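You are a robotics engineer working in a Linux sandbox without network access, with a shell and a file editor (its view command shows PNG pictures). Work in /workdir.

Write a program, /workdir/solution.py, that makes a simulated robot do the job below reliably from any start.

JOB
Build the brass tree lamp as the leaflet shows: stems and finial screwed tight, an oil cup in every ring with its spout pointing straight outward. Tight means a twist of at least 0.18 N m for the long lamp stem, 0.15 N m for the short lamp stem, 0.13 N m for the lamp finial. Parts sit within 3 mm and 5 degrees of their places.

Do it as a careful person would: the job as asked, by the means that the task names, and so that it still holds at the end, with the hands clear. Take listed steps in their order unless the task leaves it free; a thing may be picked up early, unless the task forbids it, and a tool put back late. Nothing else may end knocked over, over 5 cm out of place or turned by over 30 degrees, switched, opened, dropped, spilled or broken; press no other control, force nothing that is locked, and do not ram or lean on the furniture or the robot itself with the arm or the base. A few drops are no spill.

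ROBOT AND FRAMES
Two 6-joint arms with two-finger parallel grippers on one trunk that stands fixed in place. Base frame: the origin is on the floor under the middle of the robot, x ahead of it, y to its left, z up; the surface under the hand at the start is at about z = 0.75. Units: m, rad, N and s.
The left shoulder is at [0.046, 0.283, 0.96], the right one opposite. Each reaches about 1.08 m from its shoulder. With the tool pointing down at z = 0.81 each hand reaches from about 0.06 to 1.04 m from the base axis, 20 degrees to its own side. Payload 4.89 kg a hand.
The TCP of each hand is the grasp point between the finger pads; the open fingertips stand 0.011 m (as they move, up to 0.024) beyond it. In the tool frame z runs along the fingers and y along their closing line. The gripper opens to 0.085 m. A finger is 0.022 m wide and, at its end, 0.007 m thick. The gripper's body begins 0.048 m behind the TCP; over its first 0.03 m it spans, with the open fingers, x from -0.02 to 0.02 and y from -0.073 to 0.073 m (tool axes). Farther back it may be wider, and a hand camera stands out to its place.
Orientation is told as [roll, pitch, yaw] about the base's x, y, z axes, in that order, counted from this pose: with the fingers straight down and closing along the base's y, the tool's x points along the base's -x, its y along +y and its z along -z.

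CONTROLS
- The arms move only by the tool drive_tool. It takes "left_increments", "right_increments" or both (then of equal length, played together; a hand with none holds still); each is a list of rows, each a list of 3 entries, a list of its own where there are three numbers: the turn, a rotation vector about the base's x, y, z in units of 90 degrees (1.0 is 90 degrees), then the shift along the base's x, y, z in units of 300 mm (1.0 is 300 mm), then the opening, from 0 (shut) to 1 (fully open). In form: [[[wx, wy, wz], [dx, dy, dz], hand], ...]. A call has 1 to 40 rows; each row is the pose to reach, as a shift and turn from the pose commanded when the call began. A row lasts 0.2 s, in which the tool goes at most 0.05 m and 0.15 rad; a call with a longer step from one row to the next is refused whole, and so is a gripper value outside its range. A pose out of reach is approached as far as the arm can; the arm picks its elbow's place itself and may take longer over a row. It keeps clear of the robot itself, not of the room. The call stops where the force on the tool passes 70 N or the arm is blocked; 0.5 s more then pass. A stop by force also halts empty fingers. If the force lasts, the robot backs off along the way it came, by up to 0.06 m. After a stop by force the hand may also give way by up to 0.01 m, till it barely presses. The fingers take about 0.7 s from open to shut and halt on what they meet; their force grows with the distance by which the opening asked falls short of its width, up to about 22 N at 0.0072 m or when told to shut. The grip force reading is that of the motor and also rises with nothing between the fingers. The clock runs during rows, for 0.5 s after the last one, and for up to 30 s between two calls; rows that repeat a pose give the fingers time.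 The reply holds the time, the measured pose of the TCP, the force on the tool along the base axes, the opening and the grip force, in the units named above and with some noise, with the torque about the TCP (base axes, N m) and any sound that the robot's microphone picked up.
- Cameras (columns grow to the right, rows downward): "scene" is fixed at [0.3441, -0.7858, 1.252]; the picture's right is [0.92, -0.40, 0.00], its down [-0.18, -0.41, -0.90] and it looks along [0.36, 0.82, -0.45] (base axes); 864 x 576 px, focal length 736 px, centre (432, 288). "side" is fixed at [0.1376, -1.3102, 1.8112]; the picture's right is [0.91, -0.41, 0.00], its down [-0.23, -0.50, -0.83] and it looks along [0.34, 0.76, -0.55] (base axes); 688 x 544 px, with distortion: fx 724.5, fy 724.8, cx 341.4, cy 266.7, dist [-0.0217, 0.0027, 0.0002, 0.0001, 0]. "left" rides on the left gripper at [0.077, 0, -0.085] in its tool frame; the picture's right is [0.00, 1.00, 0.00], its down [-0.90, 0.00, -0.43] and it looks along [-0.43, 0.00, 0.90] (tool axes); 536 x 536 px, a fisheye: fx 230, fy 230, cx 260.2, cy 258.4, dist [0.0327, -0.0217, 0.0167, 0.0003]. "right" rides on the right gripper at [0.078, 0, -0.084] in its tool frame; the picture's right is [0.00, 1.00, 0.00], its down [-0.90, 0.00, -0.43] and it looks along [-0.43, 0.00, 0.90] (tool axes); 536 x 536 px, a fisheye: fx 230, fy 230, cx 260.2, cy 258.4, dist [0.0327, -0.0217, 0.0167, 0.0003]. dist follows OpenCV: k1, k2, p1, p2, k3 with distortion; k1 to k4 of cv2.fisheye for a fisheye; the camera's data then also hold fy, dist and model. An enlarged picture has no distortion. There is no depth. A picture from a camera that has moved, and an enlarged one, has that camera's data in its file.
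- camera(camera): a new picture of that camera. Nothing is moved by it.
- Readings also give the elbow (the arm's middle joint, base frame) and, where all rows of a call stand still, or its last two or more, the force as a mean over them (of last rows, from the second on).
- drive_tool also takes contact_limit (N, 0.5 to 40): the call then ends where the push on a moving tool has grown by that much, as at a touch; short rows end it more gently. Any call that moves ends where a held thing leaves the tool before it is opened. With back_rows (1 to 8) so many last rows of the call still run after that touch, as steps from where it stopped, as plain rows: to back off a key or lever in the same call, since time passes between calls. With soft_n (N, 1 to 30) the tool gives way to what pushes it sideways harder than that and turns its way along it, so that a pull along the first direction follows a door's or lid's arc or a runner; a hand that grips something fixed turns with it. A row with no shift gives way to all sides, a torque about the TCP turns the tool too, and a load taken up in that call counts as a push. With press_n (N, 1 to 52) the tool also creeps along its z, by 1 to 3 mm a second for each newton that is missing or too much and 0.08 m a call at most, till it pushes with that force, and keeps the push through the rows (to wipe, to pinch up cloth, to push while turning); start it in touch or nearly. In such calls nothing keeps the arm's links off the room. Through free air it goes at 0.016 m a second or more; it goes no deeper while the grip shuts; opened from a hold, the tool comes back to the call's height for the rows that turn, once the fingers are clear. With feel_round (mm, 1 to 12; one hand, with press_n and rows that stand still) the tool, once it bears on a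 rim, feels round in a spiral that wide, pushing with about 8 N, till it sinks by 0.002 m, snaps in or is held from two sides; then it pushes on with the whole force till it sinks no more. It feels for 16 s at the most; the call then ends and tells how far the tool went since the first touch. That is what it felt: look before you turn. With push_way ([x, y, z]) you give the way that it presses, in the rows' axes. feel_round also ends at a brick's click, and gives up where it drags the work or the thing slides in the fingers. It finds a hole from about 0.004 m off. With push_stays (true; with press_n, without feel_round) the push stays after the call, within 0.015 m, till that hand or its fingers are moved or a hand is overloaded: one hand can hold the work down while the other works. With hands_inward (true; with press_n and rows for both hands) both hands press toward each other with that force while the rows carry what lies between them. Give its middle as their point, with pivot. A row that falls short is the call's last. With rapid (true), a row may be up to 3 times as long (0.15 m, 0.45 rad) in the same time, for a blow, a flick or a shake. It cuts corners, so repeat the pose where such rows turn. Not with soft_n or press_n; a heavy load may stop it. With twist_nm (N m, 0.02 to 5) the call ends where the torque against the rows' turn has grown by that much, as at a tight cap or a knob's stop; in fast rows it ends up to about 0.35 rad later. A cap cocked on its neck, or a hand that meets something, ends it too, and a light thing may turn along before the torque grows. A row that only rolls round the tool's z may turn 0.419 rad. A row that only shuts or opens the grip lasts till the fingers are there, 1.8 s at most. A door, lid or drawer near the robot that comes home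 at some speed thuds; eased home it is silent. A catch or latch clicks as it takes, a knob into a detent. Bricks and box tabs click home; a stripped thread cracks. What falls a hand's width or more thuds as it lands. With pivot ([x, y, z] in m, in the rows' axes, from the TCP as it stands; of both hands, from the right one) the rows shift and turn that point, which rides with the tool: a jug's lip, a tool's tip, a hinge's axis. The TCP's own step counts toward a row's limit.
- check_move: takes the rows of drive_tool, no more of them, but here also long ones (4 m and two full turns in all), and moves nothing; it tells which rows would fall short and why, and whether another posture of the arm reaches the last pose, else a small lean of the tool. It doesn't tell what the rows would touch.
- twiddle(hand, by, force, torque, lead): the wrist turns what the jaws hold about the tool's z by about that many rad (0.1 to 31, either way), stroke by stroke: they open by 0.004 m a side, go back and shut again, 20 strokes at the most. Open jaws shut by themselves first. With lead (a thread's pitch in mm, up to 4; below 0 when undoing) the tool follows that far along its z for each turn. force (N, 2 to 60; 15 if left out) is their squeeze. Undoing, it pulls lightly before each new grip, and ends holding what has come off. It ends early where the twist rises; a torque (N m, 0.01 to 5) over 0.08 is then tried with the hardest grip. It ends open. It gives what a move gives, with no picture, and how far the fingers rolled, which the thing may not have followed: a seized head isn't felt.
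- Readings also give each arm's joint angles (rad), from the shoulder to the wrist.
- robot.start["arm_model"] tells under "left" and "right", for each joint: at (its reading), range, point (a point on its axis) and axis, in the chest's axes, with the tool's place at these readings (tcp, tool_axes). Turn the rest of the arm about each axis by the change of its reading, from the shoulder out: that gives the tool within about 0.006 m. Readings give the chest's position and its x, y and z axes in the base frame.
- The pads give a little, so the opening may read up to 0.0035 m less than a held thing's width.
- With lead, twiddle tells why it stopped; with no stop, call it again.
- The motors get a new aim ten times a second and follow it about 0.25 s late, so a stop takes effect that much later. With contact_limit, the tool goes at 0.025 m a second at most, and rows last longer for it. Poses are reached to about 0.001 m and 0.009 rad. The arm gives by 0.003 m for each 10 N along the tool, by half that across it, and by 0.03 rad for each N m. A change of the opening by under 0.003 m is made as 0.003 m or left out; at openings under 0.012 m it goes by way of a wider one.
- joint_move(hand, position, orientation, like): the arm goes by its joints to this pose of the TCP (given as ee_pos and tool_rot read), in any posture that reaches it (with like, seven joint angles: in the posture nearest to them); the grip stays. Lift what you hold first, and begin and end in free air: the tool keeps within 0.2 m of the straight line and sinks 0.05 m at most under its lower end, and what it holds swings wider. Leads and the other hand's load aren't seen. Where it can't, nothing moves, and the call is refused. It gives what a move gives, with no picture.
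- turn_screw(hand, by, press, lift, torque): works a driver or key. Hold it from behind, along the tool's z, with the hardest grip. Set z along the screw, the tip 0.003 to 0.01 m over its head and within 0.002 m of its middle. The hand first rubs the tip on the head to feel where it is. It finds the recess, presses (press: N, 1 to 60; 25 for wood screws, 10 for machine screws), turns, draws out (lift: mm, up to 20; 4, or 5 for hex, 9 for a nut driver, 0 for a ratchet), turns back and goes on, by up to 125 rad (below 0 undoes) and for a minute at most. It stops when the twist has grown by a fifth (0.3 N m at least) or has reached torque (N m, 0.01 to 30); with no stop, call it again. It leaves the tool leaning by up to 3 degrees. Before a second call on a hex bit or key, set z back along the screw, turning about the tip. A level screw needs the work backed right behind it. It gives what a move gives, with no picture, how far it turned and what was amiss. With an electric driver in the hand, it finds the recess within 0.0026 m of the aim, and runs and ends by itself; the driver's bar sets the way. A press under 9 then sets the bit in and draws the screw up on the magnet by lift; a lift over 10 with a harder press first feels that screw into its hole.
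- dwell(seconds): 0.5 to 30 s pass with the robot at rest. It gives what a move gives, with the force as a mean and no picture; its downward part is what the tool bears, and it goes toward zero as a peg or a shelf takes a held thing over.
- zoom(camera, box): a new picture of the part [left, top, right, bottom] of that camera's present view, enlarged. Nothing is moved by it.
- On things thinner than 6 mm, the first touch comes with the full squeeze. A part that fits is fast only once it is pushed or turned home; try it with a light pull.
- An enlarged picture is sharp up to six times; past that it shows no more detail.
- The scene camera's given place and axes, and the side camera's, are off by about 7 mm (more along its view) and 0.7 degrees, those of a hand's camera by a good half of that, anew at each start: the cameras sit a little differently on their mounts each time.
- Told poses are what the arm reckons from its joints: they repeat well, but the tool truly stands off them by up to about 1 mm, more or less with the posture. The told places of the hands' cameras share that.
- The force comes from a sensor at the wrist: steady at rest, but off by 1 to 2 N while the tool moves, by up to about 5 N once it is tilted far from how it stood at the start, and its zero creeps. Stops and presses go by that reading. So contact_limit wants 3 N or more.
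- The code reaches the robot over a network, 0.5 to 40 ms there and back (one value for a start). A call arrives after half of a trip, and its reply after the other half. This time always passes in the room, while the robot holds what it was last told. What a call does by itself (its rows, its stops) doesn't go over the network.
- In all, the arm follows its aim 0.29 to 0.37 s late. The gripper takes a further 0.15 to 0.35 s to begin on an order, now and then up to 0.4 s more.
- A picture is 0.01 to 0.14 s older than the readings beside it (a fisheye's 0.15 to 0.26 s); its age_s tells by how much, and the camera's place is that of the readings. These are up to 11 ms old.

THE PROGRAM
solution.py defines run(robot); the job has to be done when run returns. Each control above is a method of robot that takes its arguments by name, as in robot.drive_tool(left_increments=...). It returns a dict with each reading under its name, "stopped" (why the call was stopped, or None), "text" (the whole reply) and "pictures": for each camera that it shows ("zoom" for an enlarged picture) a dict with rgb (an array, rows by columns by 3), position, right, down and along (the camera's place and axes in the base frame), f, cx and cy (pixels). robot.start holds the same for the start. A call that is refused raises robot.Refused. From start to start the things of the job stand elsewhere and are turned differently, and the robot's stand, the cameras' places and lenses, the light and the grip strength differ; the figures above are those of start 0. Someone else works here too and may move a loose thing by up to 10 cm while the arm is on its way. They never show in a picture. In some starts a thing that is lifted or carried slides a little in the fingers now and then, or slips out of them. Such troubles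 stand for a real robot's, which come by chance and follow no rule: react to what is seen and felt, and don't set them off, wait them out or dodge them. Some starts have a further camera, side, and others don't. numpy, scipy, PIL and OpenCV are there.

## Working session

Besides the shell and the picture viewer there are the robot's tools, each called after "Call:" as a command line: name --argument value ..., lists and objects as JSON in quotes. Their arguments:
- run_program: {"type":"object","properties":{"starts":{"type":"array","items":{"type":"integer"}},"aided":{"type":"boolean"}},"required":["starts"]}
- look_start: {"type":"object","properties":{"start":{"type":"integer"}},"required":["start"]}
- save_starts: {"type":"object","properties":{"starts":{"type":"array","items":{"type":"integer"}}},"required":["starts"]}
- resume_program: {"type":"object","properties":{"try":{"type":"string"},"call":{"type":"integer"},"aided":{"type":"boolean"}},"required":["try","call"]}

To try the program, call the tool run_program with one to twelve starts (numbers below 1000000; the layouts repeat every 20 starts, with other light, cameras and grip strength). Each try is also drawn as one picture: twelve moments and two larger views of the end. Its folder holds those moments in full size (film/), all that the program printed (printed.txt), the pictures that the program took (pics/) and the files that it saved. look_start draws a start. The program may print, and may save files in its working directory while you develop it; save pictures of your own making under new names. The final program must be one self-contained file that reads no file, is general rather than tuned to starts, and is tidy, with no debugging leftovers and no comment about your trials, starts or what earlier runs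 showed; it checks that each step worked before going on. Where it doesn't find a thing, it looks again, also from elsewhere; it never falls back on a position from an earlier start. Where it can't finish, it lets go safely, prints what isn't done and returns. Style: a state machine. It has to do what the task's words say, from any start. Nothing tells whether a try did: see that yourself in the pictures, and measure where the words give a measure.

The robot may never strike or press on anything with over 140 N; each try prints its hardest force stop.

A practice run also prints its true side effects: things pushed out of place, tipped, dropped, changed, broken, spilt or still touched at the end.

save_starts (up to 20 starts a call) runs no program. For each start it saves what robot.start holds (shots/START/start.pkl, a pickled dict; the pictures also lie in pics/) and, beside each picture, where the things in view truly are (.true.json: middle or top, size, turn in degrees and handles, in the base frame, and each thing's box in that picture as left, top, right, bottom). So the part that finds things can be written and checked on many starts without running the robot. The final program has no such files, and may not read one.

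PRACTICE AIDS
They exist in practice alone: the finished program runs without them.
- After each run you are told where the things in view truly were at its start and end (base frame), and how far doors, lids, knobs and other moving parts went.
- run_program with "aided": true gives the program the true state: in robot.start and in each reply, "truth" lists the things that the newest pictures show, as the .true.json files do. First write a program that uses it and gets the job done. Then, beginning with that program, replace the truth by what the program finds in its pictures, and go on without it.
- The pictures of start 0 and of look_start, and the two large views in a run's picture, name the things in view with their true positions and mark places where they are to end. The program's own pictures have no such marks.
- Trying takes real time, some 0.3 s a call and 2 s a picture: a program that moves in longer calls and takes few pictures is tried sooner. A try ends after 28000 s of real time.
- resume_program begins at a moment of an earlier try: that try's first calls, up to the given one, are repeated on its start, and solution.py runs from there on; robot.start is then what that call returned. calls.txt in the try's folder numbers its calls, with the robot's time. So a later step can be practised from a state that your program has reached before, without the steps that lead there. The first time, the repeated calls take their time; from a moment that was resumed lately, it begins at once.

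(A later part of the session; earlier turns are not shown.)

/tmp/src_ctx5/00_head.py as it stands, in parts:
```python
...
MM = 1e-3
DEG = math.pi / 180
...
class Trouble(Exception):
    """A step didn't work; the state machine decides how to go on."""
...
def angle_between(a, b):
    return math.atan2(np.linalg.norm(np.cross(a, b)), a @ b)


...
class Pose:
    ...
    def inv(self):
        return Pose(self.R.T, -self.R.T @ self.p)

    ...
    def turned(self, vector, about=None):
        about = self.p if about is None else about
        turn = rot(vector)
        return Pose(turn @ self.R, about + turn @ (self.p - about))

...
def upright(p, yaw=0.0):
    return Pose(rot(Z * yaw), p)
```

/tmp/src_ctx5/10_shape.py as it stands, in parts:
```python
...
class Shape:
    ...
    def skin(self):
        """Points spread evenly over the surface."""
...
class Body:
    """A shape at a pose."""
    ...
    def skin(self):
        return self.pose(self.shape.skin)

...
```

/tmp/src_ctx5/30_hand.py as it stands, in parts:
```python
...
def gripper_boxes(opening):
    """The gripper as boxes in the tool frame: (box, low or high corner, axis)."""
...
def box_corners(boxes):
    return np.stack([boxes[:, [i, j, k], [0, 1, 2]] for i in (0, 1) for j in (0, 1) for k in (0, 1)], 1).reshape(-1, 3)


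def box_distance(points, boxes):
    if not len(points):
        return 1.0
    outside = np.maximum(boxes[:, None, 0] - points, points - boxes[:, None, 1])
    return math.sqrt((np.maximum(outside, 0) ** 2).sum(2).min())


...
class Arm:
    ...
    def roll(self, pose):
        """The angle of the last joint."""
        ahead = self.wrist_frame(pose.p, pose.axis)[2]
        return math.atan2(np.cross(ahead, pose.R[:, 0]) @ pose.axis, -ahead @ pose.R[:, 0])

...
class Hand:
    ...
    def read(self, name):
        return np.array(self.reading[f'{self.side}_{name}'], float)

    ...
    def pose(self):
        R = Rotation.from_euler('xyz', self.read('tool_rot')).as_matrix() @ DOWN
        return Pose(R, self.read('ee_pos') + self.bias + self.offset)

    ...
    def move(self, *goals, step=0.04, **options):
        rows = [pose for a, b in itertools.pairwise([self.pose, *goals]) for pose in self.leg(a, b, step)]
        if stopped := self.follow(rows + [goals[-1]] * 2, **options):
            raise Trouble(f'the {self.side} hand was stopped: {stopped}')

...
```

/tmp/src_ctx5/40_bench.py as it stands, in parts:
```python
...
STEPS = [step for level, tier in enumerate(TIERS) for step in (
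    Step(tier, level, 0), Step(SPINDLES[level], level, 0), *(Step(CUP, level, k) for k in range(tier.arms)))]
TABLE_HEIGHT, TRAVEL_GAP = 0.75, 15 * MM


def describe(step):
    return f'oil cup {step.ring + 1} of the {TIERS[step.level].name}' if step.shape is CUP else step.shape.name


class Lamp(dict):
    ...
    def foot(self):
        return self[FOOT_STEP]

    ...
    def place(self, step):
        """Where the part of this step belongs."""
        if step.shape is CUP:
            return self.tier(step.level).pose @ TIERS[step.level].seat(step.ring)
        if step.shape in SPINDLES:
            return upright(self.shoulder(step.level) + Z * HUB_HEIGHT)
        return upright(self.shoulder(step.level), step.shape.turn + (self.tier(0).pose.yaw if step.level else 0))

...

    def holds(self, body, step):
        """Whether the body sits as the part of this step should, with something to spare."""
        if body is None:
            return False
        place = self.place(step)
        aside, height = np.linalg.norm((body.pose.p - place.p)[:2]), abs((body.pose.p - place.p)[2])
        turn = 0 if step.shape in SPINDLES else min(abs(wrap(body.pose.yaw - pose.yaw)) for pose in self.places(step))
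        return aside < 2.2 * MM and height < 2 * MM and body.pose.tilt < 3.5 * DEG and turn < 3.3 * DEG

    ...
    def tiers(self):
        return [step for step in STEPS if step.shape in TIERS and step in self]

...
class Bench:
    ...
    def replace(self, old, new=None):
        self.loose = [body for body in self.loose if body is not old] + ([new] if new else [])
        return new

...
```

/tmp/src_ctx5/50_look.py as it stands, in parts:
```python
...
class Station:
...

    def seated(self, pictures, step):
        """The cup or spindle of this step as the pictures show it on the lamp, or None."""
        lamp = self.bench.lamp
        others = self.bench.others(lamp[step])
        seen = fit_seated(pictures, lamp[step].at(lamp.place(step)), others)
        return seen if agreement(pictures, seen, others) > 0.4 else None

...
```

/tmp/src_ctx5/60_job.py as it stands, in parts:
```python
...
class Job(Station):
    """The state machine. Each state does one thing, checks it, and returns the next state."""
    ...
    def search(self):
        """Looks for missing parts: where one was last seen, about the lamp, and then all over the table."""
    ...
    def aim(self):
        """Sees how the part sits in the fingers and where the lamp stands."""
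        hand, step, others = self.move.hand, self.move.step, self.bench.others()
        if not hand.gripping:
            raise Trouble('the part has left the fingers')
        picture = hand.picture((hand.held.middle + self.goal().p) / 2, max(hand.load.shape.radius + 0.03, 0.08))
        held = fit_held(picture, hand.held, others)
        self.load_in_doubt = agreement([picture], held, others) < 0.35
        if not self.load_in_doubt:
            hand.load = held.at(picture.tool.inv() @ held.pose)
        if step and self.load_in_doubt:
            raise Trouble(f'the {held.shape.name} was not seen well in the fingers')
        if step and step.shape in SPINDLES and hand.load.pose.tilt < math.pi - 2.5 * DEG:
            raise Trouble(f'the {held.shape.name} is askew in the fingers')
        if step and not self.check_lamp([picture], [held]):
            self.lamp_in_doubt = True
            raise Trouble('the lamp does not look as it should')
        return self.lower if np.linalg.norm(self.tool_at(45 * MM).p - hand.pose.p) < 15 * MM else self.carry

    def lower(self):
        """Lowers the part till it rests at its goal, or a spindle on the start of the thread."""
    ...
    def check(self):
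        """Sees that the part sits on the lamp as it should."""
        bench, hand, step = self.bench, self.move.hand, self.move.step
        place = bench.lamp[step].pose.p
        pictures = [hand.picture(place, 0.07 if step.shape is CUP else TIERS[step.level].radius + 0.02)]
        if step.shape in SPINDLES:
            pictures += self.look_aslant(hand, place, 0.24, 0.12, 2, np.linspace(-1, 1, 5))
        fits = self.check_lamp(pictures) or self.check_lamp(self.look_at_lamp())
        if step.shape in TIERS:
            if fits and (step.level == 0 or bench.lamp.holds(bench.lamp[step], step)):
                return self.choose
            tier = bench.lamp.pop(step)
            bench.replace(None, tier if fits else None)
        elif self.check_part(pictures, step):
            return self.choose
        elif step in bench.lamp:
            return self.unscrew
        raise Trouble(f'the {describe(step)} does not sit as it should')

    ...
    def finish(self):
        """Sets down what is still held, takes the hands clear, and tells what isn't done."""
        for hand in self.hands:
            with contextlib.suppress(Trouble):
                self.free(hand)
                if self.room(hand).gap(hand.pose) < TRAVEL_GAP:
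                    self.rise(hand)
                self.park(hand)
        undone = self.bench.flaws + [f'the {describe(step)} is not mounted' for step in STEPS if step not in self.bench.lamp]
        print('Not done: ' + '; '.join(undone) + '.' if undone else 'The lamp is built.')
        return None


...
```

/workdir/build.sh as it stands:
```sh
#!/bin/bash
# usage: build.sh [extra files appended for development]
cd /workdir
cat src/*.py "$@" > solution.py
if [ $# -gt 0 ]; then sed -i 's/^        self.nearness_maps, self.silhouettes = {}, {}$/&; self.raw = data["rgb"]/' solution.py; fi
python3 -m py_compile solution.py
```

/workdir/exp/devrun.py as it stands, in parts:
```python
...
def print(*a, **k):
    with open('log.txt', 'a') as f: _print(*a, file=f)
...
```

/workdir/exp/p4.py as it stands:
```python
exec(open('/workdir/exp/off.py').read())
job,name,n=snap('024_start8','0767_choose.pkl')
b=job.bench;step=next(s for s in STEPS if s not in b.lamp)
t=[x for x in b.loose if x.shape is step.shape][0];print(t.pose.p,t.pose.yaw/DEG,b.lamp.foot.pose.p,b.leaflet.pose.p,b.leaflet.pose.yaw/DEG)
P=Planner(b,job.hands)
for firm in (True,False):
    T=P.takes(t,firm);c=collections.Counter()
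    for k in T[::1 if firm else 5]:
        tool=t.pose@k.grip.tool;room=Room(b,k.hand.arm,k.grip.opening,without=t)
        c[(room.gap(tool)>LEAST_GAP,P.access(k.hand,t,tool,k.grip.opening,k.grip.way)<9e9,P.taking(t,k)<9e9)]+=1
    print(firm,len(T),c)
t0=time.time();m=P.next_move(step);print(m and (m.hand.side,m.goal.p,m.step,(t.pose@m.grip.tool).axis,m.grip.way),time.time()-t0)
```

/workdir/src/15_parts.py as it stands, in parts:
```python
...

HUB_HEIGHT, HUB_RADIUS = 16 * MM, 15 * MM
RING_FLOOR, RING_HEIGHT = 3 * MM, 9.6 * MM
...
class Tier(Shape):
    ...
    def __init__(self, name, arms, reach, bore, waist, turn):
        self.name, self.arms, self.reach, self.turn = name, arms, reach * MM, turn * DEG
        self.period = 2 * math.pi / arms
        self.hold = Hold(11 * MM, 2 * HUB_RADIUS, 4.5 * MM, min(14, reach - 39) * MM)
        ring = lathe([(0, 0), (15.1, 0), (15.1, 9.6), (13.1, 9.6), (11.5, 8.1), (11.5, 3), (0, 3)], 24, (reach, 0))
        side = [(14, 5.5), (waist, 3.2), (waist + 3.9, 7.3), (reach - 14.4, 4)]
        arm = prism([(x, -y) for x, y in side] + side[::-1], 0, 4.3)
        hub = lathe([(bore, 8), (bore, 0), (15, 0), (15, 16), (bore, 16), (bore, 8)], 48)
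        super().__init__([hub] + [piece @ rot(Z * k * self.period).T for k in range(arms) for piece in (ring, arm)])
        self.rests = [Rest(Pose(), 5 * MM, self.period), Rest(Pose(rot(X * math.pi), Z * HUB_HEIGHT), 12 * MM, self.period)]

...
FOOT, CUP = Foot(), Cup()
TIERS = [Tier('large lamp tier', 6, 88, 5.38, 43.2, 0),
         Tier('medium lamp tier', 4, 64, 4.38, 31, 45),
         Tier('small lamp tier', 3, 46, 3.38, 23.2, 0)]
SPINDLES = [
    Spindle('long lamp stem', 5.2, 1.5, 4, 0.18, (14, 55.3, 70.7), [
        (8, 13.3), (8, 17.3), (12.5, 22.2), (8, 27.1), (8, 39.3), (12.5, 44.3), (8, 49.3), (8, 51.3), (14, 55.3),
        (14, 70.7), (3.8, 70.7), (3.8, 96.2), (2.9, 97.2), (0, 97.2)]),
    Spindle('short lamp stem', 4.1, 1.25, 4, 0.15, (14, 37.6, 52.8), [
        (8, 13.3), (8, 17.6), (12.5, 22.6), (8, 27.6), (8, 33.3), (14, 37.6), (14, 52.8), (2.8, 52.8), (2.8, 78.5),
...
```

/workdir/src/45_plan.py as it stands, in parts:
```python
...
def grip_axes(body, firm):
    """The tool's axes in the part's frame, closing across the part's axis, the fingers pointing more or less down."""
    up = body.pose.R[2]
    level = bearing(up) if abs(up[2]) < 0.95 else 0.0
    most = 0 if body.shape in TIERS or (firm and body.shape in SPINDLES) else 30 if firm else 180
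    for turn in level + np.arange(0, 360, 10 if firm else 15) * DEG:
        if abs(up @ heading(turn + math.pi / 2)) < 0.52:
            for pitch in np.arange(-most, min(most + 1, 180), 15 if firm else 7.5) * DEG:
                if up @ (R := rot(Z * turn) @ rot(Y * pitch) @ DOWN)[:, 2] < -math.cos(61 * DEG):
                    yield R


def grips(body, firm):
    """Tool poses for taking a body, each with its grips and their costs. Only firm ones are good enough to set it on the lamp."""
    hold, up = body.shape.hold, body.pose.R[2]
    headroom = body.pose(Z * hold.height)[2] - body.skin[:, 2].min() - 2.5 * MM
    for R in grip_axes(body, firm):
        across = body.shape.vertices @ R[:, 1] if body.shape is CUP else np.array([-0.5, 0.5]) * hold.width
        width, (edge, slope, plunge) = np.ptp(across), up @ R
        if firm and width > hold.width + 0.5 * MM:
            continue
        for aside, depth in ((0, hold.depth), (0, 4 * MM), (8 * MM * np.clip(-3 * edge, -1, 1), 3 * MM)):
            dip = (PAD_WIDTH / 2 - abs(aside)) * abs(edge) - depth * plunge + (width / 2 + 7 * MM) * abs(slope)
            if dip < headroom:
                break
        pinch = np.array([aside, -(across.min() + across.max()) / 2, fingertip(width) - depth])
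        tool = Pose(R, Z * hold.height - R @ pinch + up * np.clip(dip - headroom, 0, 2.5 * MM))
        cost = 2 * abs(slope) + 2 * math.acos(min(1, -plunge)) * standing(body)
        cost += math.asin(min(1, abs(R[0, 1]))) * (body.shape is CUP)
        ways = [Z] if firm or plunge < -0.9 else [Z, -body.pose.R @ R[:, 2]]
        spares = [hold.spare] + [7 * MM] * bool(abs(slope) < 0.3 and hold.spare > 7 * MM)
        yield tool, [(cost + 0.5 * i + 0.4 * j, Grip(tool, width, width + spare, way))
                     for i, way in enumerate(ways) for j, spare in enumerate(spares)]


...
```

```bash
cd /workdir && python3 - <<'E'
p='src/45_plan.py'; s=open(p).read()
s=s.replace("most = 0 if body.shape in TIERS or (firm and body.shape in SPINDLES) else 30 if firm else 180","most = 180 if not firm else 30 if body.shape is CUP else 0")
s=s.replace("""    headroom = body.pose(Z * hold.height)[2] - body.skin[:, 2].min() - 2.5 * MM
""","""    headroom = body.pose(Z * hold.height)[2] - body.skin[:, 2].min() - 2.5 * MM - ARM_THICKNESS * (body.shape in TIERS)
""")
open(p,'w').write(s)
p='src/15_parts.py'; s=open(p).read()
s=s.replace("HUB_HEIGHT, HUB_RADIUS = 16 * MM, 15 * MM","HUB_HEIGHT, HUB_RADIUS, ARM_THICKNESS = 16 * MM, 15 * MM, 4.3 * MM")
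s=s.replace("side[::-1], 0, 4.3)","side[::-1], 0, ARM_THICKNESS / MM)")
open(p,'w').write(s)
E
python3 exp/p4.py; cat > /tmp/g.py <<'E'
exec(open('/workdir/exp/dev.py').read())
for sh in TIERS:
  b=Body(sh,upright((0,0,0)))
  for firm in (True,False):
    seen=set()
    for tool,vs in grips(b,firm):
        g=vs[0][1];pitch=round(angle_between(tool.axis,-Z)/DEG)
        if pitch in seen: continue
        seen.add(pitch)
        bx=gripper_boxes(g.width);low=tool(box_corners(bx))[:,2].min()
        own=min(box_distance(tool.inv()(b.skin[np.linalg.norm(b.skin[:,:2],axis=1)>.017]),gripper_boxes(g.opening)) for tool,vs in grips(b,firm) if round(angle_between(tool.axis,-Z)/DEG)==pitch)
        print(sh.name,firm,pitch,'lowest %.1f'%(low/MM),'hub centre in tool',(tool.inv()(Z*.011)/MM).round(1),'own gap %.1f'%(own/MM),[round(v[1].opening/MM) for v in vs])
E
python3 /tmp/g.py
```

```text
[0.825 0.062 0.759] 29.0174650634823 [ 0.721 -0.001  0.758] [ 0.951 -0.006  0.759] -0.02877034526952256
True 68 Counter({(np.False_, False, False): 68})
False 721 Counter({(np.False_, False, False): 137, (np.True_, False, False): 5, (np.True_, True, True): 2, (np.True_, True, False): 1})
('left', array([0.69 , 0.246, 0.759]), None, array([-0.36 , -0.347, -0.866]), array([0., 0., 1.])) 10.873485088348389
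large lamp tier True 0 lowest 7.0 hub centre in tool [ 0.   0.  19.7] own gap 4.4 [44, 37]
large lamp tier False 60 lowest -18.6 hub centre in tool [ 8.   0.  20.7] own gap 3.5 [44, 37, 44, 37]
large lamp tier False 52 lowest -1.5 hub centre in tool [ 8.   0.  20.7] own gap 3.5 [44, 37, 44, 37]
large lamp tier False 45 lowest 6.8 hub centre in tool [ 8.   0.  20.7] own gap 3.7 [44, 37, 44, 37]
large lamp tier False 38 lowest 6.8 hub centre in tool [ 8.   0.  20.7] own gap 3.9 [44, 37, 44, 37]
large lamp tier False 30 lowest 6.9 hub centre in tool [ 8.   0.  20.7] own gap 4.1 [44, 37, 44, 37]
large lamp tier False 22 lowest 7.1 hub centre in tool [ 8.   0.  20.7] own gap 4.4 [44, 37]
large lamp tier False 15 lowest 6.9 hub centre in tool [ 6.2  0.  20.7] own gap 4.2 [44, 37]
large lamp tier False 7 lowest 7.0 hub centre in tool [ 3.1  0.  20.7] own gap 4.4 [44, 37]
large lamp tier False 0 lowest 7.0 hub centre in tool [ 0.   0.  19.7] own gap 4.4 [44, 37]
large lamp tier False 37 lowest 6.8 hub centre in tool [ 8.  -0.  20.7] own gap 3.9 [44, 37, 44, 37]
large lamp tier False 53 lowest -1.5 hub centre in tool [ 8.  -0.  20.7] own gap 3.5 [44, 37, 44, 37]
large lamp tier False 23 lowest 7.1 hub centre in tool [ 8.   0.  20.7] own gap 4.4 [44, 37]
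large lamp tier False 8 lowest 7.0 hub centre in tool [ 3.1 -0.  20.7] own gap 4.4 [44, 37]
medium lamp tier True 0 lowest 7.0 hub centre in tool [ 0.   0.  19.7] own gap 4.4 [44, 37]
medium lamp tier False 60 lowest -18.6 hub centre in tool [ 8.   0.  20.7] own gap 3.5 [44, 37, 44, 37]
medium lamp tier False 52 lowest -1.5 hub centre in tool [ 8.   0.  20.7] own gap 3.5 [44, 37, 44, 37]
medium lamp tier False 45 lowest 6.8 hub centre in tool [ 8.   0.  20.7] own gap 3.7 [44, 37, 44, 37]
medium lamp tier False 38 lowest 6.8 hub centre in tool [ 8.   0.  20.7] own gap 3.9 [44, 37, 44, 37]
medium lamp tier False 30 lowest 6.9 hub centre in tool [ 8.   0.  20.7] own gap 4.1 [44, 37, 44, 37]
medium lamp tier False 22 lowest 7.1 hub centre in tool [ 8.   0.  20.7] own gap 4.4 [44, 37]
medium lamp tier False 15 lowest 6.9 hub centre in tool [ 6.2  0.  20.7] own gap 4.2 [44, 37]
medium lamp tier False 7 lowest 7.0 hub centre in tool [ 3.1  0.  20.7] own gap 4.4 [44, 37]
medium lamp tier False 0 lowest 7.0 hub centre in tool [ 0.   0.  19.7] own gap 4.4 [44, 37]
medium lamp tier False 37 lowest 6.8 hub centre in tool [ 8.  -0.  20.7] own gap 3.9 [44, 37, 44, 37]
medium lamp tier False 53 lowest -1.5 hub centre in tool [ 8.  -0.  20.7] own gap 6.4 [44, 37, 44, 37]
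medium lamp tier False 23 lowest 7.1 hub centre in tool [ 8.   0.  20.7] own gap 6.1 [44, 37]
medium lamp tier False 8 lowest 7.0 hub centre in tool [ 3.1 -0.  20.7] own gap 4.5 [44, 37]
small lamp tier True 0 lowest 7.0 hub centre in tool [ 0.   0.  19.7] own gap 3.4 [37]
small lamp tier False 60 lowest -18.6 hub centre in tool [ 8.   0.  20.7] own gap 3.0 [37, 37]
small lamp tier False 52 lowest -1.5 hub centre in tool [ 8.   0.  20.7] own gap 3.0 [37, 37]
small lamp tier False 45 lowest 6.8 hub centre in tool [ 8.   0.  20.7] own gap 3.1 [37, 37]
small lamp tier False 38 lowest 6.8 hub centre in tool [ 8.   0.  20.7] own gap 3.2 [37, 37]
small lamp tier False 30 lowest 6.9 hub centre in tool [ 8.   0.  20.7] own gap 3.3 [37, 37]
small lamp tier False 22 lowest 7.1 hub centre in tool [ 8.   0.  20.7] own gap 3.5 [37]
small lamp tier False 15 lowest 6.9 hub centre in tool [ 6.2  0.  20.7] own gap 3.4 [37]
small lamp tier False 7 lowest 7.0 hub centre in tool [ 3.1  0.  20.7] own gap 2.1 [37]
small lamp tier False 0 lowest 7.0 hub centre in tool [ 0.   0.  19.7] own gap 3.5 [37]
small lamp tier False 37 lowest 6.8 hub centre in tool [ 8.  -0.  20.7] own gap 3.2 [37, 37]
small lamp tier False 53 lowest -1.5 hub centre in tool [ 8.  -0.  20.7] own gap 3.0 [37, 37]
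small lamp tier False 23 lowest 7.1 hub centre in tool [ 8.   0.  20.7] own gap 3.6 [37]
small lamp tier False 8 lowest 7.0 hub centre in tool [ 3.1 -0.  20.7] own gap 2.1 [37]
```

```bash
cd /workdir && sed -i 's/Hold(11 \* MM, 2 \* HUB_RADIUS, 4.5 \* MM, min/Hold(11 * MM, 2 * HUB_RADIUS, 4 * MM, min/' src/15_parts.py && cat > exp/hook.py <<'E'
_t = Job.tighten; once = set()
def tighten(self):
    r = _t(self)
    if self.move.step not in once:
        once.add(self.move.step); print('FORCED unscrew'); return self.unscrew
    return r
tighten.__name__ = 'tighten'
Job.tighten = tighten
E
./build.sh exp/devrun.py && echo /workdir/runs/024_start8/snap/0703_choose.pkl > exp/resume.txt; grep -n "^\[703\|^\[639" runs/024_start8/log.txt
```

```text
506:[639 t=2124 cpu=394] choose
542:[703 t=2356 cpu=461] recover
543:[703 t=2356 cpu=461] choose
```

Call:
resume_program --try "024_start8" --call 703 --aided true

```text
start 8: the program ran to its end; ended at 3118 s after 114 calls; force stops 0; side effects: none; picture: runs/026_start8/film.png
truly, at the start (base frame, m): lamp foot middle [0.72, 0.0, 0.81], turned -90.0 degrees; oil cup middle [0.625, -0.159, 0.772], turned -90.0 degrees; oil cup middle [0.625, -0.234, 0.772], turned -90.0 degrees; oil cup middle [0.625, -0.309, 0.772], turned -90.0 degrees; large lamp tier middle [0.7, 0.305, 0.767], turned 0.0 degrees; oil cup middle [0.699, -0.159, 0.772], turned -90.0 degrees; oil cup middle [0.699, -0.234, 0.772], turned -90.0 degrees; medium lamp tier middle [0.86, 0.165, 0.767], turned -70.0 degrees; oil cup middle [0.625, -0.384, 0.772], turned -90.0 degrees; oil cup middle [0.699, -0.309, 0.772], turned -90.0 degrees; oil cup middle [0.699, -0.384, 0.772], turned -90.0 degrees; oil cup middle [0.773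, -0.159, 0.772], turned -90.0 degrees; small lamp tier middle [0.891, 0.348, 0.767], turned -75.0 degrees; oil cup middle [0.772, -0.236, 0.772], turned -94.0 degrees; oil cup middle [0.773, -0.309, 0.772], turned -90.0 degrees; oil cup middle [0.773, -0.384, 0.772], turned -90.0 degrees
truly, at the end (base frame, m): lamp foot middle [0.72, 0.0, 0.81], turned -90.0 degrees; oil cup middle [0.673, 0.08, 0.85], turned 120.0 degrees; oil cup middle [0.674, -0.08, 0.85], turned -120.0 degrees; oil cup middle [0.682, 0.454, 0.471], turned 123.0 degrees; large lamp tier middle [0.72, 0.0, 0.842], turned -29.0 degrees; oil cup middle [0.812, 0.0, 0.85], turned 1.0 degrees; oil cup middle [0.627, -0.001, 0.85], turned -179.0 degrees; medium lamp tier middle [0.72, -0.001, 0.928], turned -89.0 degrees; oil cup middle [0.671, 0.047, 0.936], turned 136.0 degrees; oil cup middle [0.767, -0.079, 0.85], turned -59.0 degrees; oil cup middle [0.673, -0.051, 0.936], turned -134.0 degrees; oil cup middle [0.767, 0.048, 0.936], turned 46.0 degrees; small lamp tier middle [0.722, 0.011, 1.001], turned -11.0 degrees; oil cup middle [0.765, 0.079, 0.85], turned 61.0 degrees; oil cup middle [0.858, -0.394, 0.772], turned 0.0 degrees; oil cup middle [0.77, -0.048, 0.936], turned -44.0 degrees
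```

```bash
cd /workdir && cut -c1-260 runs/026_start8/log.txt | grep -v "seated oil"
```

```text
[703 t=0 cpu=2] choose
[703 t=0 cpu=12] approach l small lamp tier [0.835 0.068 0.767] -> [0.69  0.246 0.759] tilt 0->0 lean 30 w 30
    close: shift [1.26 0.08 0.  ] turn -0.0 agr 0.70 like 0.94
[706 t=2378 cpu=14] grasp
      felt False off goal [ 0.33  0.06 -0.28]
[709 t=2386 cpu=14] carry
[710 t=2396 cpu=15] aim
    held: shift [ 0.34 -0.08 -0.76] turn [0.4 0.1 1.3] agr 0.50->0.81 like 0.93
[711 t=2396 cpu=16] lower
      felt False off goal [-0.64 -0.14  1.7 ]
[715 t=2403 cpu=16] release
[717 t=2408 cpu=16] choose
[717 t=2408 cpu=16] approach l small lamp tier [0.678 0.246 0.767] -> small lamp tier tilt 0->0 lean 0 w 30
    close: shift [-0.12 -0.62  0.  ] turn -0.3 agr 0.80 like 0.89
[719 t=2411 cpu=16] grasp
      felt False off goal [ 0.48  0.36 -0.83]
[722 t=2420 cpu=16] carry
[723 t=2426 cpu=17] aim
    held: shift [ 0.07 -0.09 -0.31] turn [ 0.1  0.2 -0.4] agr 0.67->0.78 like 0.96
    lamp: shift [ 0.36 -0.22 -0.01] yaws [ 0.4 45.1] agr [0.84 0.64 0.6  0.77 0.6 ]
[724 t=2426 cpu=20] lower
    #728 l 31 rows {'contact_limit': 4.0} -> stopped in row 31 (left hand): touch F[-0.5 -0.8  0.9] T[ 0.08 -0.02  0.  ] op 28.8
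      felt True off goal [0.53 0.21 1.9 ]
[728 t=2439 cpu=20] release
[730 t=2444 cpu=20] check
    lamp: shift [0.21 0.11 0.43] yaws [  0.5  45.3 120.6] agr [0.83 0.72 0.7  0.6  0.78 0.76]
[731 t=2444 cpu=21] choose
[731 t=2444 cpu=23] approach r lamp finial [ 0.907 -0.167  0.772] -> [ 0.778 -0.184  0.759] tilt 92->0 lean 47 w 26
    close: shift [ 0.51 -0.47  0.  ] turn -0.3 agr 0.61 like 0.95
[734 t=2457 cpu=23] grasp
      felt False off goal [-0.54  0.01 -0.01]
[737 t=2466 cpu=23] carry
[738 t=2472 cpu=24] aim
    held: shift [-0.43 -0.    0.49] turn [-0.3 -2.5  1.2] agr 0.44->0.64 like 0.96
[739 t=2472 cpu=24] lower
      felt False off goal [-0.79 -0.25  1.21]
[743 t=2480 cpu=24] release
[745 t=2484 cpu=24] choose
[745 t=2484 cpu=24] approach r lamp finial [ 0.778 -0.184  0.795] -> lamp finial tilt 0->0 lean 0 w 26
    close: shift [-0.85 -0.62  0.  ] turn -0.6 agr 0.73 like 0.92
[747 t=2488 cpu=24] grasp
      felt False off goal [0.13 0.56 0.24]
[750 t=2496 cpu=24] carry
[751 t=2501 cpu=25] aim
    held: shift [-0.33 -0.07 -0.2 ] turn [-0.   0.3 -0. ] agr 0.60->0.66 like 0.93
    lamp: shift [-0.42 -0.07  0.24] yaws [  0.5  45.5 120.7] agr [0.78 0.72 0.68 0.52 0.76 0.72]
[752 t=2501 cpu=27] lower
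    #756 r 18 rows {'contact_limit': 4.0} -> stopped in row 13 (right hand): touch F[ 1.1  1.3 -0.6] T[-0.09  0.11  0.05] op 26.0
      felt True off goal [0.53 0.45 6.79]
[756 t=2510 cpu=27] screw
    #757 twiddle {'hand': 'right', 'by': 31, 'force': 10, 'lead': 1.0, 'torque': 0.08} -> None | fingers rolled: 18.326 strokes: 7
    #761 twiddle {'hand': 'right', 'by': 17.273111843077515, 'force': 10, 'lead': 1.0, 'torque': 0.08} -> None | fingers rolled: 15.708 strokes: 6
    #766 twiddle {'hand': 'right', 'by': 1.5651118430775153, 'force': 10, 'lead': 1.0, 'torque': 0.08} -> None | fingers rolled: 1.571 strokes: 2
[770 t=2674 cpu=27] seat
    #778 r 20 rows {'twist_nm': 0.06} -> stopped in row 5 (right hand): the torque grew by the amount asked F[2.  0.8 0.5] T[-0.12  0.06 -0.03] op 25.6
[778 t=2703 cpu=27] tighten
    #783 twiddle {'hand': 'right', 'by': 0.3, 'force': 60, 'lead': 1.0, 'torque': 0.22} -> the twist at the wrist rose to the torque asked for | fingers rolled: 0.0 strokes: 2 stopped: the twist at the wrist rose to the torque asked for
FORCED unscrew
[783 t=2725 cpu=27] unscrew
      felt False off goal [-0.01  0.01  0.63]
    #787 twiddle {'hand': 'right', 'by': -31, 'force': 40, 'lead': -1.0} -> None | fingers rolled: -15.184 strokes: 6
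    #792 twiddle {'hand': 'right', 'by': -31, 'force': 40, 'lead': -1.0} -> None | fingers rolled: -12.566 strokes: 5
    #797 twiddle {'hand': 'right', 'by': -31, 'force': 40, 'lead': -1.0} -> None | fingers rolled: -12.566 strokes: 5
    #802 twiddle {'hand': 'right', 'by': -31, 'force': 40, 'lead': -1.0} -> None | fingers rolled: -12.584 strokes: 6
    #807 twiddle {'hand': 'right', 'by': -31, 'force': 40, 'lead': -1.0} -> None | fingers rolled: -12.566 strokes: 5
[811 t=3107 cpu=27] finish
Not done: the lamp finial is not tight on its seat; the oil cup 1 of the small lamp tier is not mounted; the oil cup 2 of the small lamp tier is not mounted; the oil cup 3 of the small lamp tier is not mounted.
JUDGE [('lamp f', -90.0, 0, 0.81), ('large ', -29.0, 0, 0.842), ('medium', -89.0, 0, 0.928), ('small ', -11.0, 0, 1.001)]
JUDGE cups 12 6:1/-1/0 6:1/-1/0 6:533/2/56 6:2/0/0 6:1/0/0 6:1/0/0 6:2/0/0 6:340/59/0 4:0/0/0 4:2/0/0 4:1/0/0 4:1/0/0
```

View /workdir/runs/026_start8/film.png

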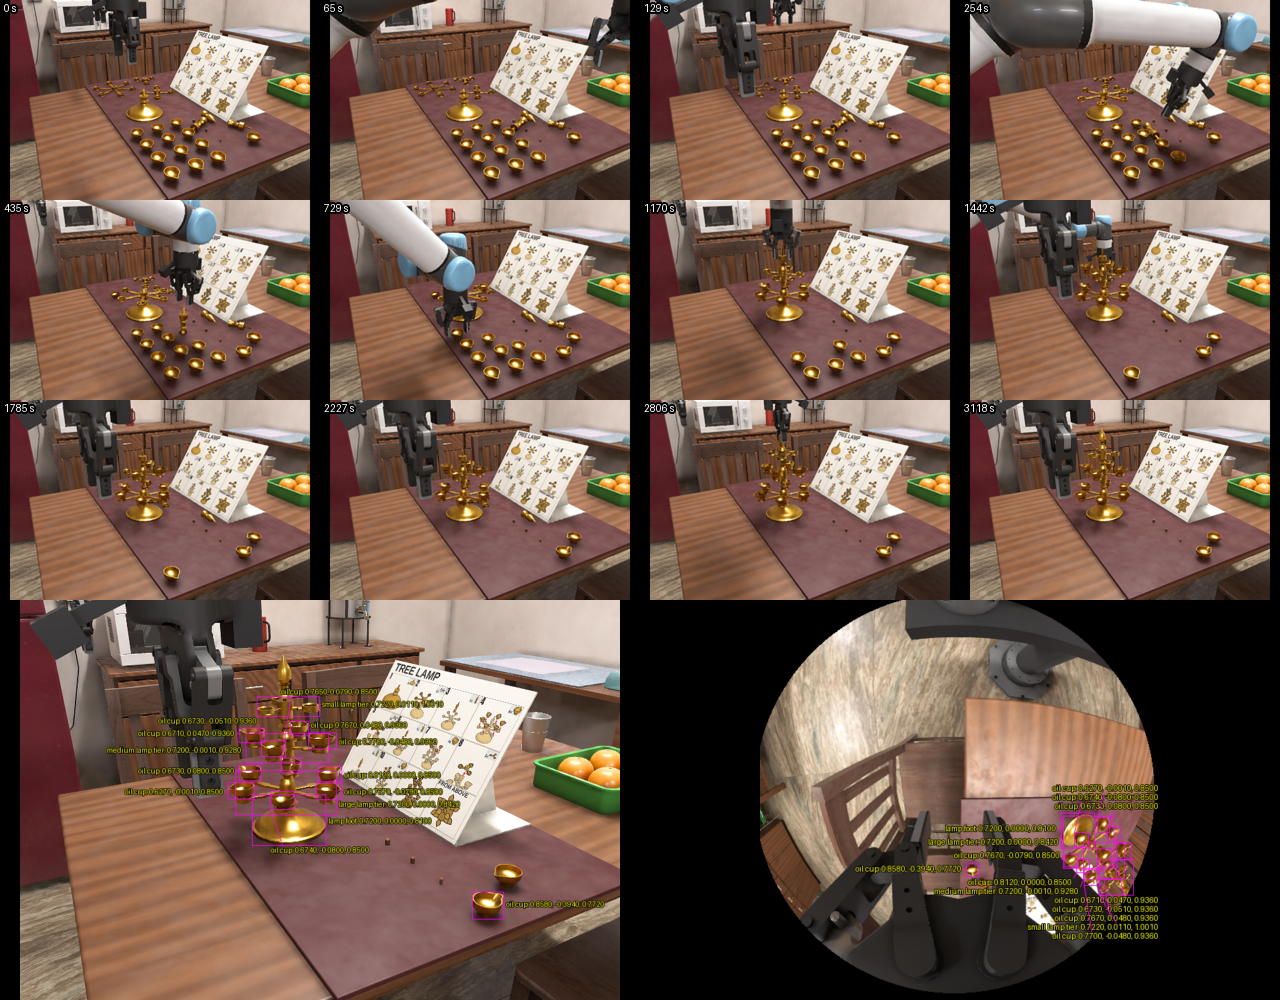

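```bash
cd /workdir && grep -h "seated" runs/02[1346]*/log.txt | python3 -c "
import sys,re,numpy as np
R=[]
for l in sys.stdin:
    m=re.search(r'seated (.*) off \[(.*)\] tilt (\S+) turn (\S+) agr (\S+)',l);o=np.array(m[2].split(),float);R.append((m[1]=='oil cup',np.hypot(*o[:2]),abs(o[2]),float(m[3]),abs(float(m[4])),float(m[5])))
R=np.array(R)
for c in (1,0):
    r=R[(R[:,0]==c)&(R[:,5]>.4)];print(c,len(r),(R[:,0]==c).sum());print(np.percentile(r[:,1:],[1,50,90,98,100],axis=0).round(2))
"
python3 - <<'E'
p='/workdir/src/40_bench.py'; s=open(p).read()
s=s.replace("(self.tier(0).pose.yaw if step.level else 0)","(self.tier(0).pose.yaw if self.tiers() else 0)")
s=s.replace('''    def holds(self, body, step):
        """Whether the body sits as the part of this step should, with something to spare."""''','''    def holds(self, body, step, share=2 / 3):
        """Whether the body sits as the part of this step should, within this share of what the job allows."""''')
s=s.replace("return aside < 2.2 * MM and height < 2 * MM and body.pose.tilt < 3.5 * DEG and turn < 3.3 * DEG","return max(aside, height) < share * ALLOWED_SHIFT and max(body.pose.tilt, turn) < share * ALLOWED_TURN")
s=s.replace("TABLE_HEIGHT, TRAVEL_GAP = 0.75, 15 * MM\n","ALLOWED_SHIFT, ALLOWED_TURN = 3 * MM, 5 * DEG\nTABLE_HEIGHT, TRAVEL_GAP = 0.75, 15 * MM\n")
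open(p,'w').write(s)
p='/workdir/src/50_look.py'; s=open(p).read()
s=s.replace('''    def seated(self, pictures, step):''','''    def check_top_tier(self):
        """Whether the top tier is turned as the leaflet shows. If not, it counts as a loose part again."""
        lamp = self.bench.lamp
        step = lamp.tiers()[-1]
        if not (good := lamp.holds(lamp[step], step)):
            self.bench.replace(None, lamp.pop(step))
        return good

    def seated(self, pictures, step):''')
open(p,'w').write(s)
p='/workdir/src/60_job.py'; s=open(p).read()
s=s.replace('''            if fits and (step.level == 0 or bench.lamp.holds(bench.lamp[step], step)):
                return self.choose
            tier = bench.lamp.pop(step)
            bench.replace(None, tier if fits else None)
''','''            if not fits:
                del bench.lamp[step]
            elif self.check_top_tier():
                return self.choose
''')
s=s.replace('''            raise Trouble('the lamp does not look as it should')
''','''            raise Trouble('the lamp does not look as it should')
        if step and step.shape in SPINDLES and not self.check_top_tier():
            raise Trouble(f'the {TIERS[step.level].name} has been turned')
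''')
s=s.replace('''        undone = self.bench.flaws + [f'the {describe(step)} is not mounted' for step in STEPS if step not in self.bench.lamp]
''','''        lamp = self.bench.lamp
        undone = self.bench.flaws + [f'the {describe(step)} is not in its place'
                                     for step in STEPS if not lamp.holds(lamp.get(step), step, share=1)]
''')
open(p,'w').write(s)
E
cat > exp/hook.py <<'E'
_s = Job.screw; once = set()
def screw(self):
    r = _s(self)
    if self.move.step not in once and self.move.step.level != 1:
        once.add(self.move.step); print('FORCED unscrew'); return self.unscrew
    return r
screw.__name__ = 'screw'
Job.screw = screw
_r = Job.release
def release(self):
    st = self.move.step
    if st and st.shape in TIERS and st.level and st not in once:
        once.add(st); h = self.move.hand; a = (20, -9)[st.level - 1] * DEG * (-1 if h.arm.roll(h.pose) < 0 else 1); print('FORCED turn', a / DEG)
        h.move(h.pose.turned(Z * a, self.bench.lamp.foot.pose.p))
        _r(self); return self.choose
    return _r(self)
release.__name__ = 'release'
Job.release = release
E
./build.sh exp/devrun.py
```

```text
1 472 487
[[4.00e-02 1.00e-02 0.00e+00 0.00e+00 4.70e-01]
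 [3.70e-01 3.60e-01 2.00e-01 3.00e-01 7.70e-01]
 [7.20e-01 9.80e-01 4.00e-01 1.10e+00 9.30e-01]
 [9.40e-01 1.33e+00 6.00e-01 5.62e+00 9.50e-01]
 [1.28e+00 2.30e+00 7.00e-01 2.03e+01 9.70e-01]]
0 41 41
[[0.05 0.08 0.   0.   0.57]
 [0.13 0.54 0.2  0.   0.69]
 [0.27 0.98 0.3  0.   0.75]
 [0.32 1.13 0.36 0.   0.77]
 [0.43 1.17 0.6  0.   0.78]]
```

Call:
run_program --starts '[3]' --aided true

```text
start 3: the program ran to its end; ended at 2515 s after 631 calls; force stops 0; side effects: none; picture: runs/027_start3/film.png
truly, at the start (base frame, m): lamp foot middle [0.72, 0.0, 0.81], turned -90.0 degrees; oil cup middle [0.625, -0.159, 0.772], turned -90.0 degrees; oil cup middle [0.625, -0.234, 0.772], turned -90.0 degrees; oil cup middle [0.625, -0.309, 0.772], turned -90.0 degrees; large lamp tier middle [0.7, 0.305, 0.767], turned 0.0 degrees; oil cup middle [0.699, -0.159, 0.772], turned -90.0 degrees; oil cup middle [0.699, -0.234, 0.772], turned -90.0 degrees; medium lamp tier middle [0.86, 0.165, 0.767], turned -70.0 degrees; oil cup middle [0.625, -0.384, 0.772], turned -90.0 degrees; oil cup middle [0.699, -0.309, 0.772], turned -90.0 degrees; oil cup middle [0.699, -0.384, 0.772], turned -90.0 degrees; oil cup middle [0.773, -0.159, 0.772], turned -90.0 degrees; small lamp tier middle [0.891, 0.348, 0.767], turned -75.0 degrees; oil cup middle [0.773, -0.234, 0.772], turned -90.0 degrees; oil cup middle [0.773, -0.309, 0.772], turned -90.0 degrees; oil cup middle [0.773, -0.384, 0.772], turned -90.0 degrees
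truly, at the end (base frame, m): lamp foot middle [0.72, 0.0, 0.81], turned -90.0 degrees; oil cup middle [0.676, 0.079, 0.85], turned 120.0 degrees; oil cup middle [0.767, -0.081, 0.85], turned -60.0 degrees; oil cup middle [0.672, -0.048, 0.936], turned -136.0 degrees; large lamp tier middle [0.721, 0.0, 0.842], turned -30.0 degrees; oil cup middle [0.813, -0.001, 0.85], turned 0.0 degrees; oil cup middle [0.629, 0.0, 0.85], turned 180.0 degrees; medium lamp tier middle [0.721, -0.001, 0.928], turned -91.0 degrees; oil cup middle [0.696, 0.044, 1.004], turned 120.0 degrees; oil cup middle [0.77, 0.047, 0.936], turned 44.0 degrees; oil cup middle [0.768, -0.049, 0.936], turned -46.0 degrees; oil cup middle [0.767, 0.079, 0.85], turned 60.0 degrees; small lamp tier middle [0.733, -0.001, 0.996], turned -91.0 degrees; oil cup middle [0.675, -0.081, 0.85], turned -120.0 degrees; oil cup middle [0.674, 0.048, 0.936], turned 134.0 degrees; oil cup middle [0.772, -0.001, 1.004], turned 0.0 degrees
```

```bash
cd /workdir && grep -A34 FORCED runs/027_start3/log.txt | grep -vE "felt|close:|held:|\] (carry|aim|lower|grasp|choose|release)" | cut -c1-200 | head -100; tail -3 runs/027_start3/log.txt
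```

```text
FORCED unscrew
[105 t=358 cpu=47] unscrew
    #109 twiddle {'hand': 'left', 'by': -31, 'force': 40, 'lead': -1.5} -> None | fingers rolled: -15.184 strokes: 6
    #114 twiddle {'hand': 'left', 'by': -31, 'force': 40, 'lead': -1.5} -> it has come off its thread and is still held | fingers rolled: -12.566 strokes: 5 stopped: it has come off its thread and is 
unscrew: the long lamp stem did not come tight on its seat
[115 t=508 cpu=47] recover
      wait: Tz -0.020 op 27.0 yaw -0.915
[124 t=528 cpu=48] approach l long lamp stem [0.668 0.186 0.807] -> long lamp stem tilt 0->0 lean 0 w 28
    lamp: shift [ 0.12 -0.19 -0.01] yaws [0.1] agr [0.87 0.81]
    #135 l 17 rows {'contact_limit': 4.0} -> stopped in row 12 (left hand): touch F[-0.4 -0.4 -2. ] T[ 0.1  -0.02  0.01] op 27.0
[135 t=551 cpu=49] screw
    #136 twiddle {'hand': 'left', 'by': 23.032741228718344, 'force': 10, 'lead': 1.5, 'torque': 0.08} -> None | fingers rolled: 18.326 strokes: 7
    #141 twiddle {'hand': 'left', 'by': 4.706741228718343, 'force': 10, 'lead': 1.5, 'torque': 0.08} -> None | fingers rolled: 4.712 strokes: 3
[145 t=653 cpu=50] seat
    #152 l 20 rows {'twist_nm': 0.06} -> stopped in row 6 (left hand): the torque grew by the amount asked F[ 0.  -1.   0.5] T[ 0.17 -0.02 -0.1 ] op 27.4
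[152 t=680 cpu=50] tighten
    #157 twiddle {'hand': 'left', 'by': 0.3, 'force': 60, 'lead': 1.5, 'torque': 0.27} -> the twist at the wrist rose to the torque asked for | fingers rolled: 0.0 strokes: 2 stopped: the twist at the
[159 t=705 cpu=50] check
--
FORCED turn -20.0
[272 t=996 cpu=83] approach r short lamp stem [ 0.852 -0.226  0.798] -> short lamp stem tilt 0->0 lean 0 w 28
    lamp: shift [-0.09  0.01 -0.16] yaws [ 0.  48.2] agr [0.59 0.61 0.53 0.11]
    lamp: shift [ 0.04 -0.02 -0.11] yaws [-0.2 24.8] agr [0.88 0.71 0.71 0.78]
aim: the medium lamp tier has been turned
[280 t=1019 cpu=90] recover
      wait: Tz 0.000 op 27.7 yaw -2.971
[289 t=1042 cpu=92] approach r medium lamp tier [ 0.721 -0.     0.928] -> medium lamp tier tilt 0->0 lean 0 w 30
    lamp: shift [-0.63  0.15 -0.17] yaws [0.] agr [0.87 0.74 0.51]
    #300 r 30 rows {'contact_limit': 4.0} -> stopped in row 30 (right hand): touch F[ 0.3 -0.2 -1.1] T[0.02 0.06 0.04] op 30.4
[302 t=1076 cpu=95] check
--
FORCED turn -9.0
[419 t=1461 cpu=125] approach r lamp finial [ 0.851 -0.3    0.795] -> lamp finial tilt 0->0 lean 0 w 26
    lamp: shift [ 0.47 -0.19 -0.29] yaws [-0.6 43.2 -6.1] agr [0.89 0.73 0.62 0.52 0.8  0.46]
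aim: the small lamp tier has been turned
[427 t=1483 cpu=127] recover
      wait: Tz 0.010 op 25.1 yaw -2.962
[436 t=1503 cpu=128] approach r small lamp tier [ 0.732 -0.001  0.996] -> small lamp tier tilt 0->0 lean 0 w 30
    lamp: shift [-0.29 -0.24 -0.28] yaws [-0.3 43.6] agr [0.83 0.75 0.52 0.57 0.78]
    #447 r 30 rows {'contact_limit': 4.0} -> stopped in row 30 (right hand): touch F[0.4 0.  2.1] T[0.04 0.04 0.03] op 30.0
[449 t=1538 cpu=132] check
    lamp: shift [0.2  0.44 0.2 ] yaws [-0.2 43.4  0.3] agr [0.9  0.73 0.61 0.5  0.63 0.77]
--
FORCED unscrew
[481 t=1738 cpu=139] unscrew
    #485 twiddle {'hand': 'right', 'by': -31, 'force': 40, 'lead': -1.0} -> None | fingers rolled: -15.184 strokes: 6
    #490 twiddle {'hand': 'right', 'by': -31, 'force': 40, 'lead': -1.0} -> None | fingers rolled: -12.566 strokes: 5
    #495 twiddle {'hand': 'right', 'by': -31, 'force': 40, 'lead': -1.0} -> None | fingers rolled: -12.566 strokes: 5
    #500 twiddle {'hand': 'right', 'by': -31, 'force': 40, 'lead': -1.0} -> it has come off its thread and is still held | fingers rolled: -9.425 strokes: 4 stopped: it has come off its thread and is 
unscrew: the lamp finial did not come tight on its seat
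[501 t=2018 cpu=140] recover
      wait: Tz -0.020 op 25.1 yaw -0.140
    #508 r 8 rows {'contact_limit': 4.0} -> stopped in row 8 (right hand): touch F[0.  0.5 0.2] T[-0.07 -0.02  0.  ] op 25.1
[510 t=2038 cpu=141] approach r lamp finial [ 0.668 -0.184  0.795] -> lamp finial tilt 0->0 lean 0 w 26
    lamp: shift [ 0.06 -0.28  0.06] yaws [-0.1 44.   0.5] agr [0.83 0.75 0.67 0.57 0.8  0.75]
    #521 r 18 rows {'contact_limit': 4.0} -> stopped in row 13 (right hand): touch F[-2.   0.7  0.3] T[0.1  0.08 0.02] op 25.1
[521 t=2064 cpu=144] screw
    #522 twiddle {'hand': 'right', 'by': 31, 'force': 10, 'lead': 1.0, 'torque': 0.08} -> None | fingers rolled: 18.326 strokes: 7
    #527 twiddle {'hand': 'right', 'by': 17.273111843077515, 'force': 10, 'lead': 1.0, 'torque': 0.08} -> None | fingers rolled: 15.708 strokes: 6
    #532 twiddle {'hand': 'right', 'by': 1.5651118430775153, 'force': 10, 'lead': 1.0, 'torque': 0.08} -> None | fingers rolled: 1.571 strokes: 2
[536 t=2225 cpu=144] seat
    #542 r 20 rows {'twist_nm': 0.06} -> stopped in row 5 (right hand): the torque grew by the amount asked F[-0.8  0.5  0. ] T[ 0.01 -0.03 -0.1 ] op 25.1
The lamp is built.
JUDGE [('lamp f', -90.0, 0, 0.81), ('large ', -30.0, 0, 0.842), ('medium', -91.0, 0, 0.928), ('small ', -91.0, 0, 0.996)]
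JUDGE cups 12 6:2/0/0 6:1/0/0 6:1/0/0 6:1/0/0 6:1/0/0 6:2/0/0 4:1/0/0 4:1/0/0 4:1/0/0 4:2/0/0 3:0/1/0 3:2/1/0
```

```bash
cd /workdir && rm exp/hook.py && python3 - <<'E'
p='src/45_plan.py'; s=open(p).read()
s=s.replace("spares = [hold.spare] + [7 * MM] * bool(abs(slope) < 0.3 and hold.spare > 7 * MM)","spares = [hold.spare] if abs(slope) > 0.3 else sorted({hold.spare, 7 * MM}, reverse=True)")
open(p,'w').write(s)
E
./build.sh exp/devrun.py && df -h /workdir | tail -1
```

```text
/dev/vda        252G  6.7G   75G   9% /
```

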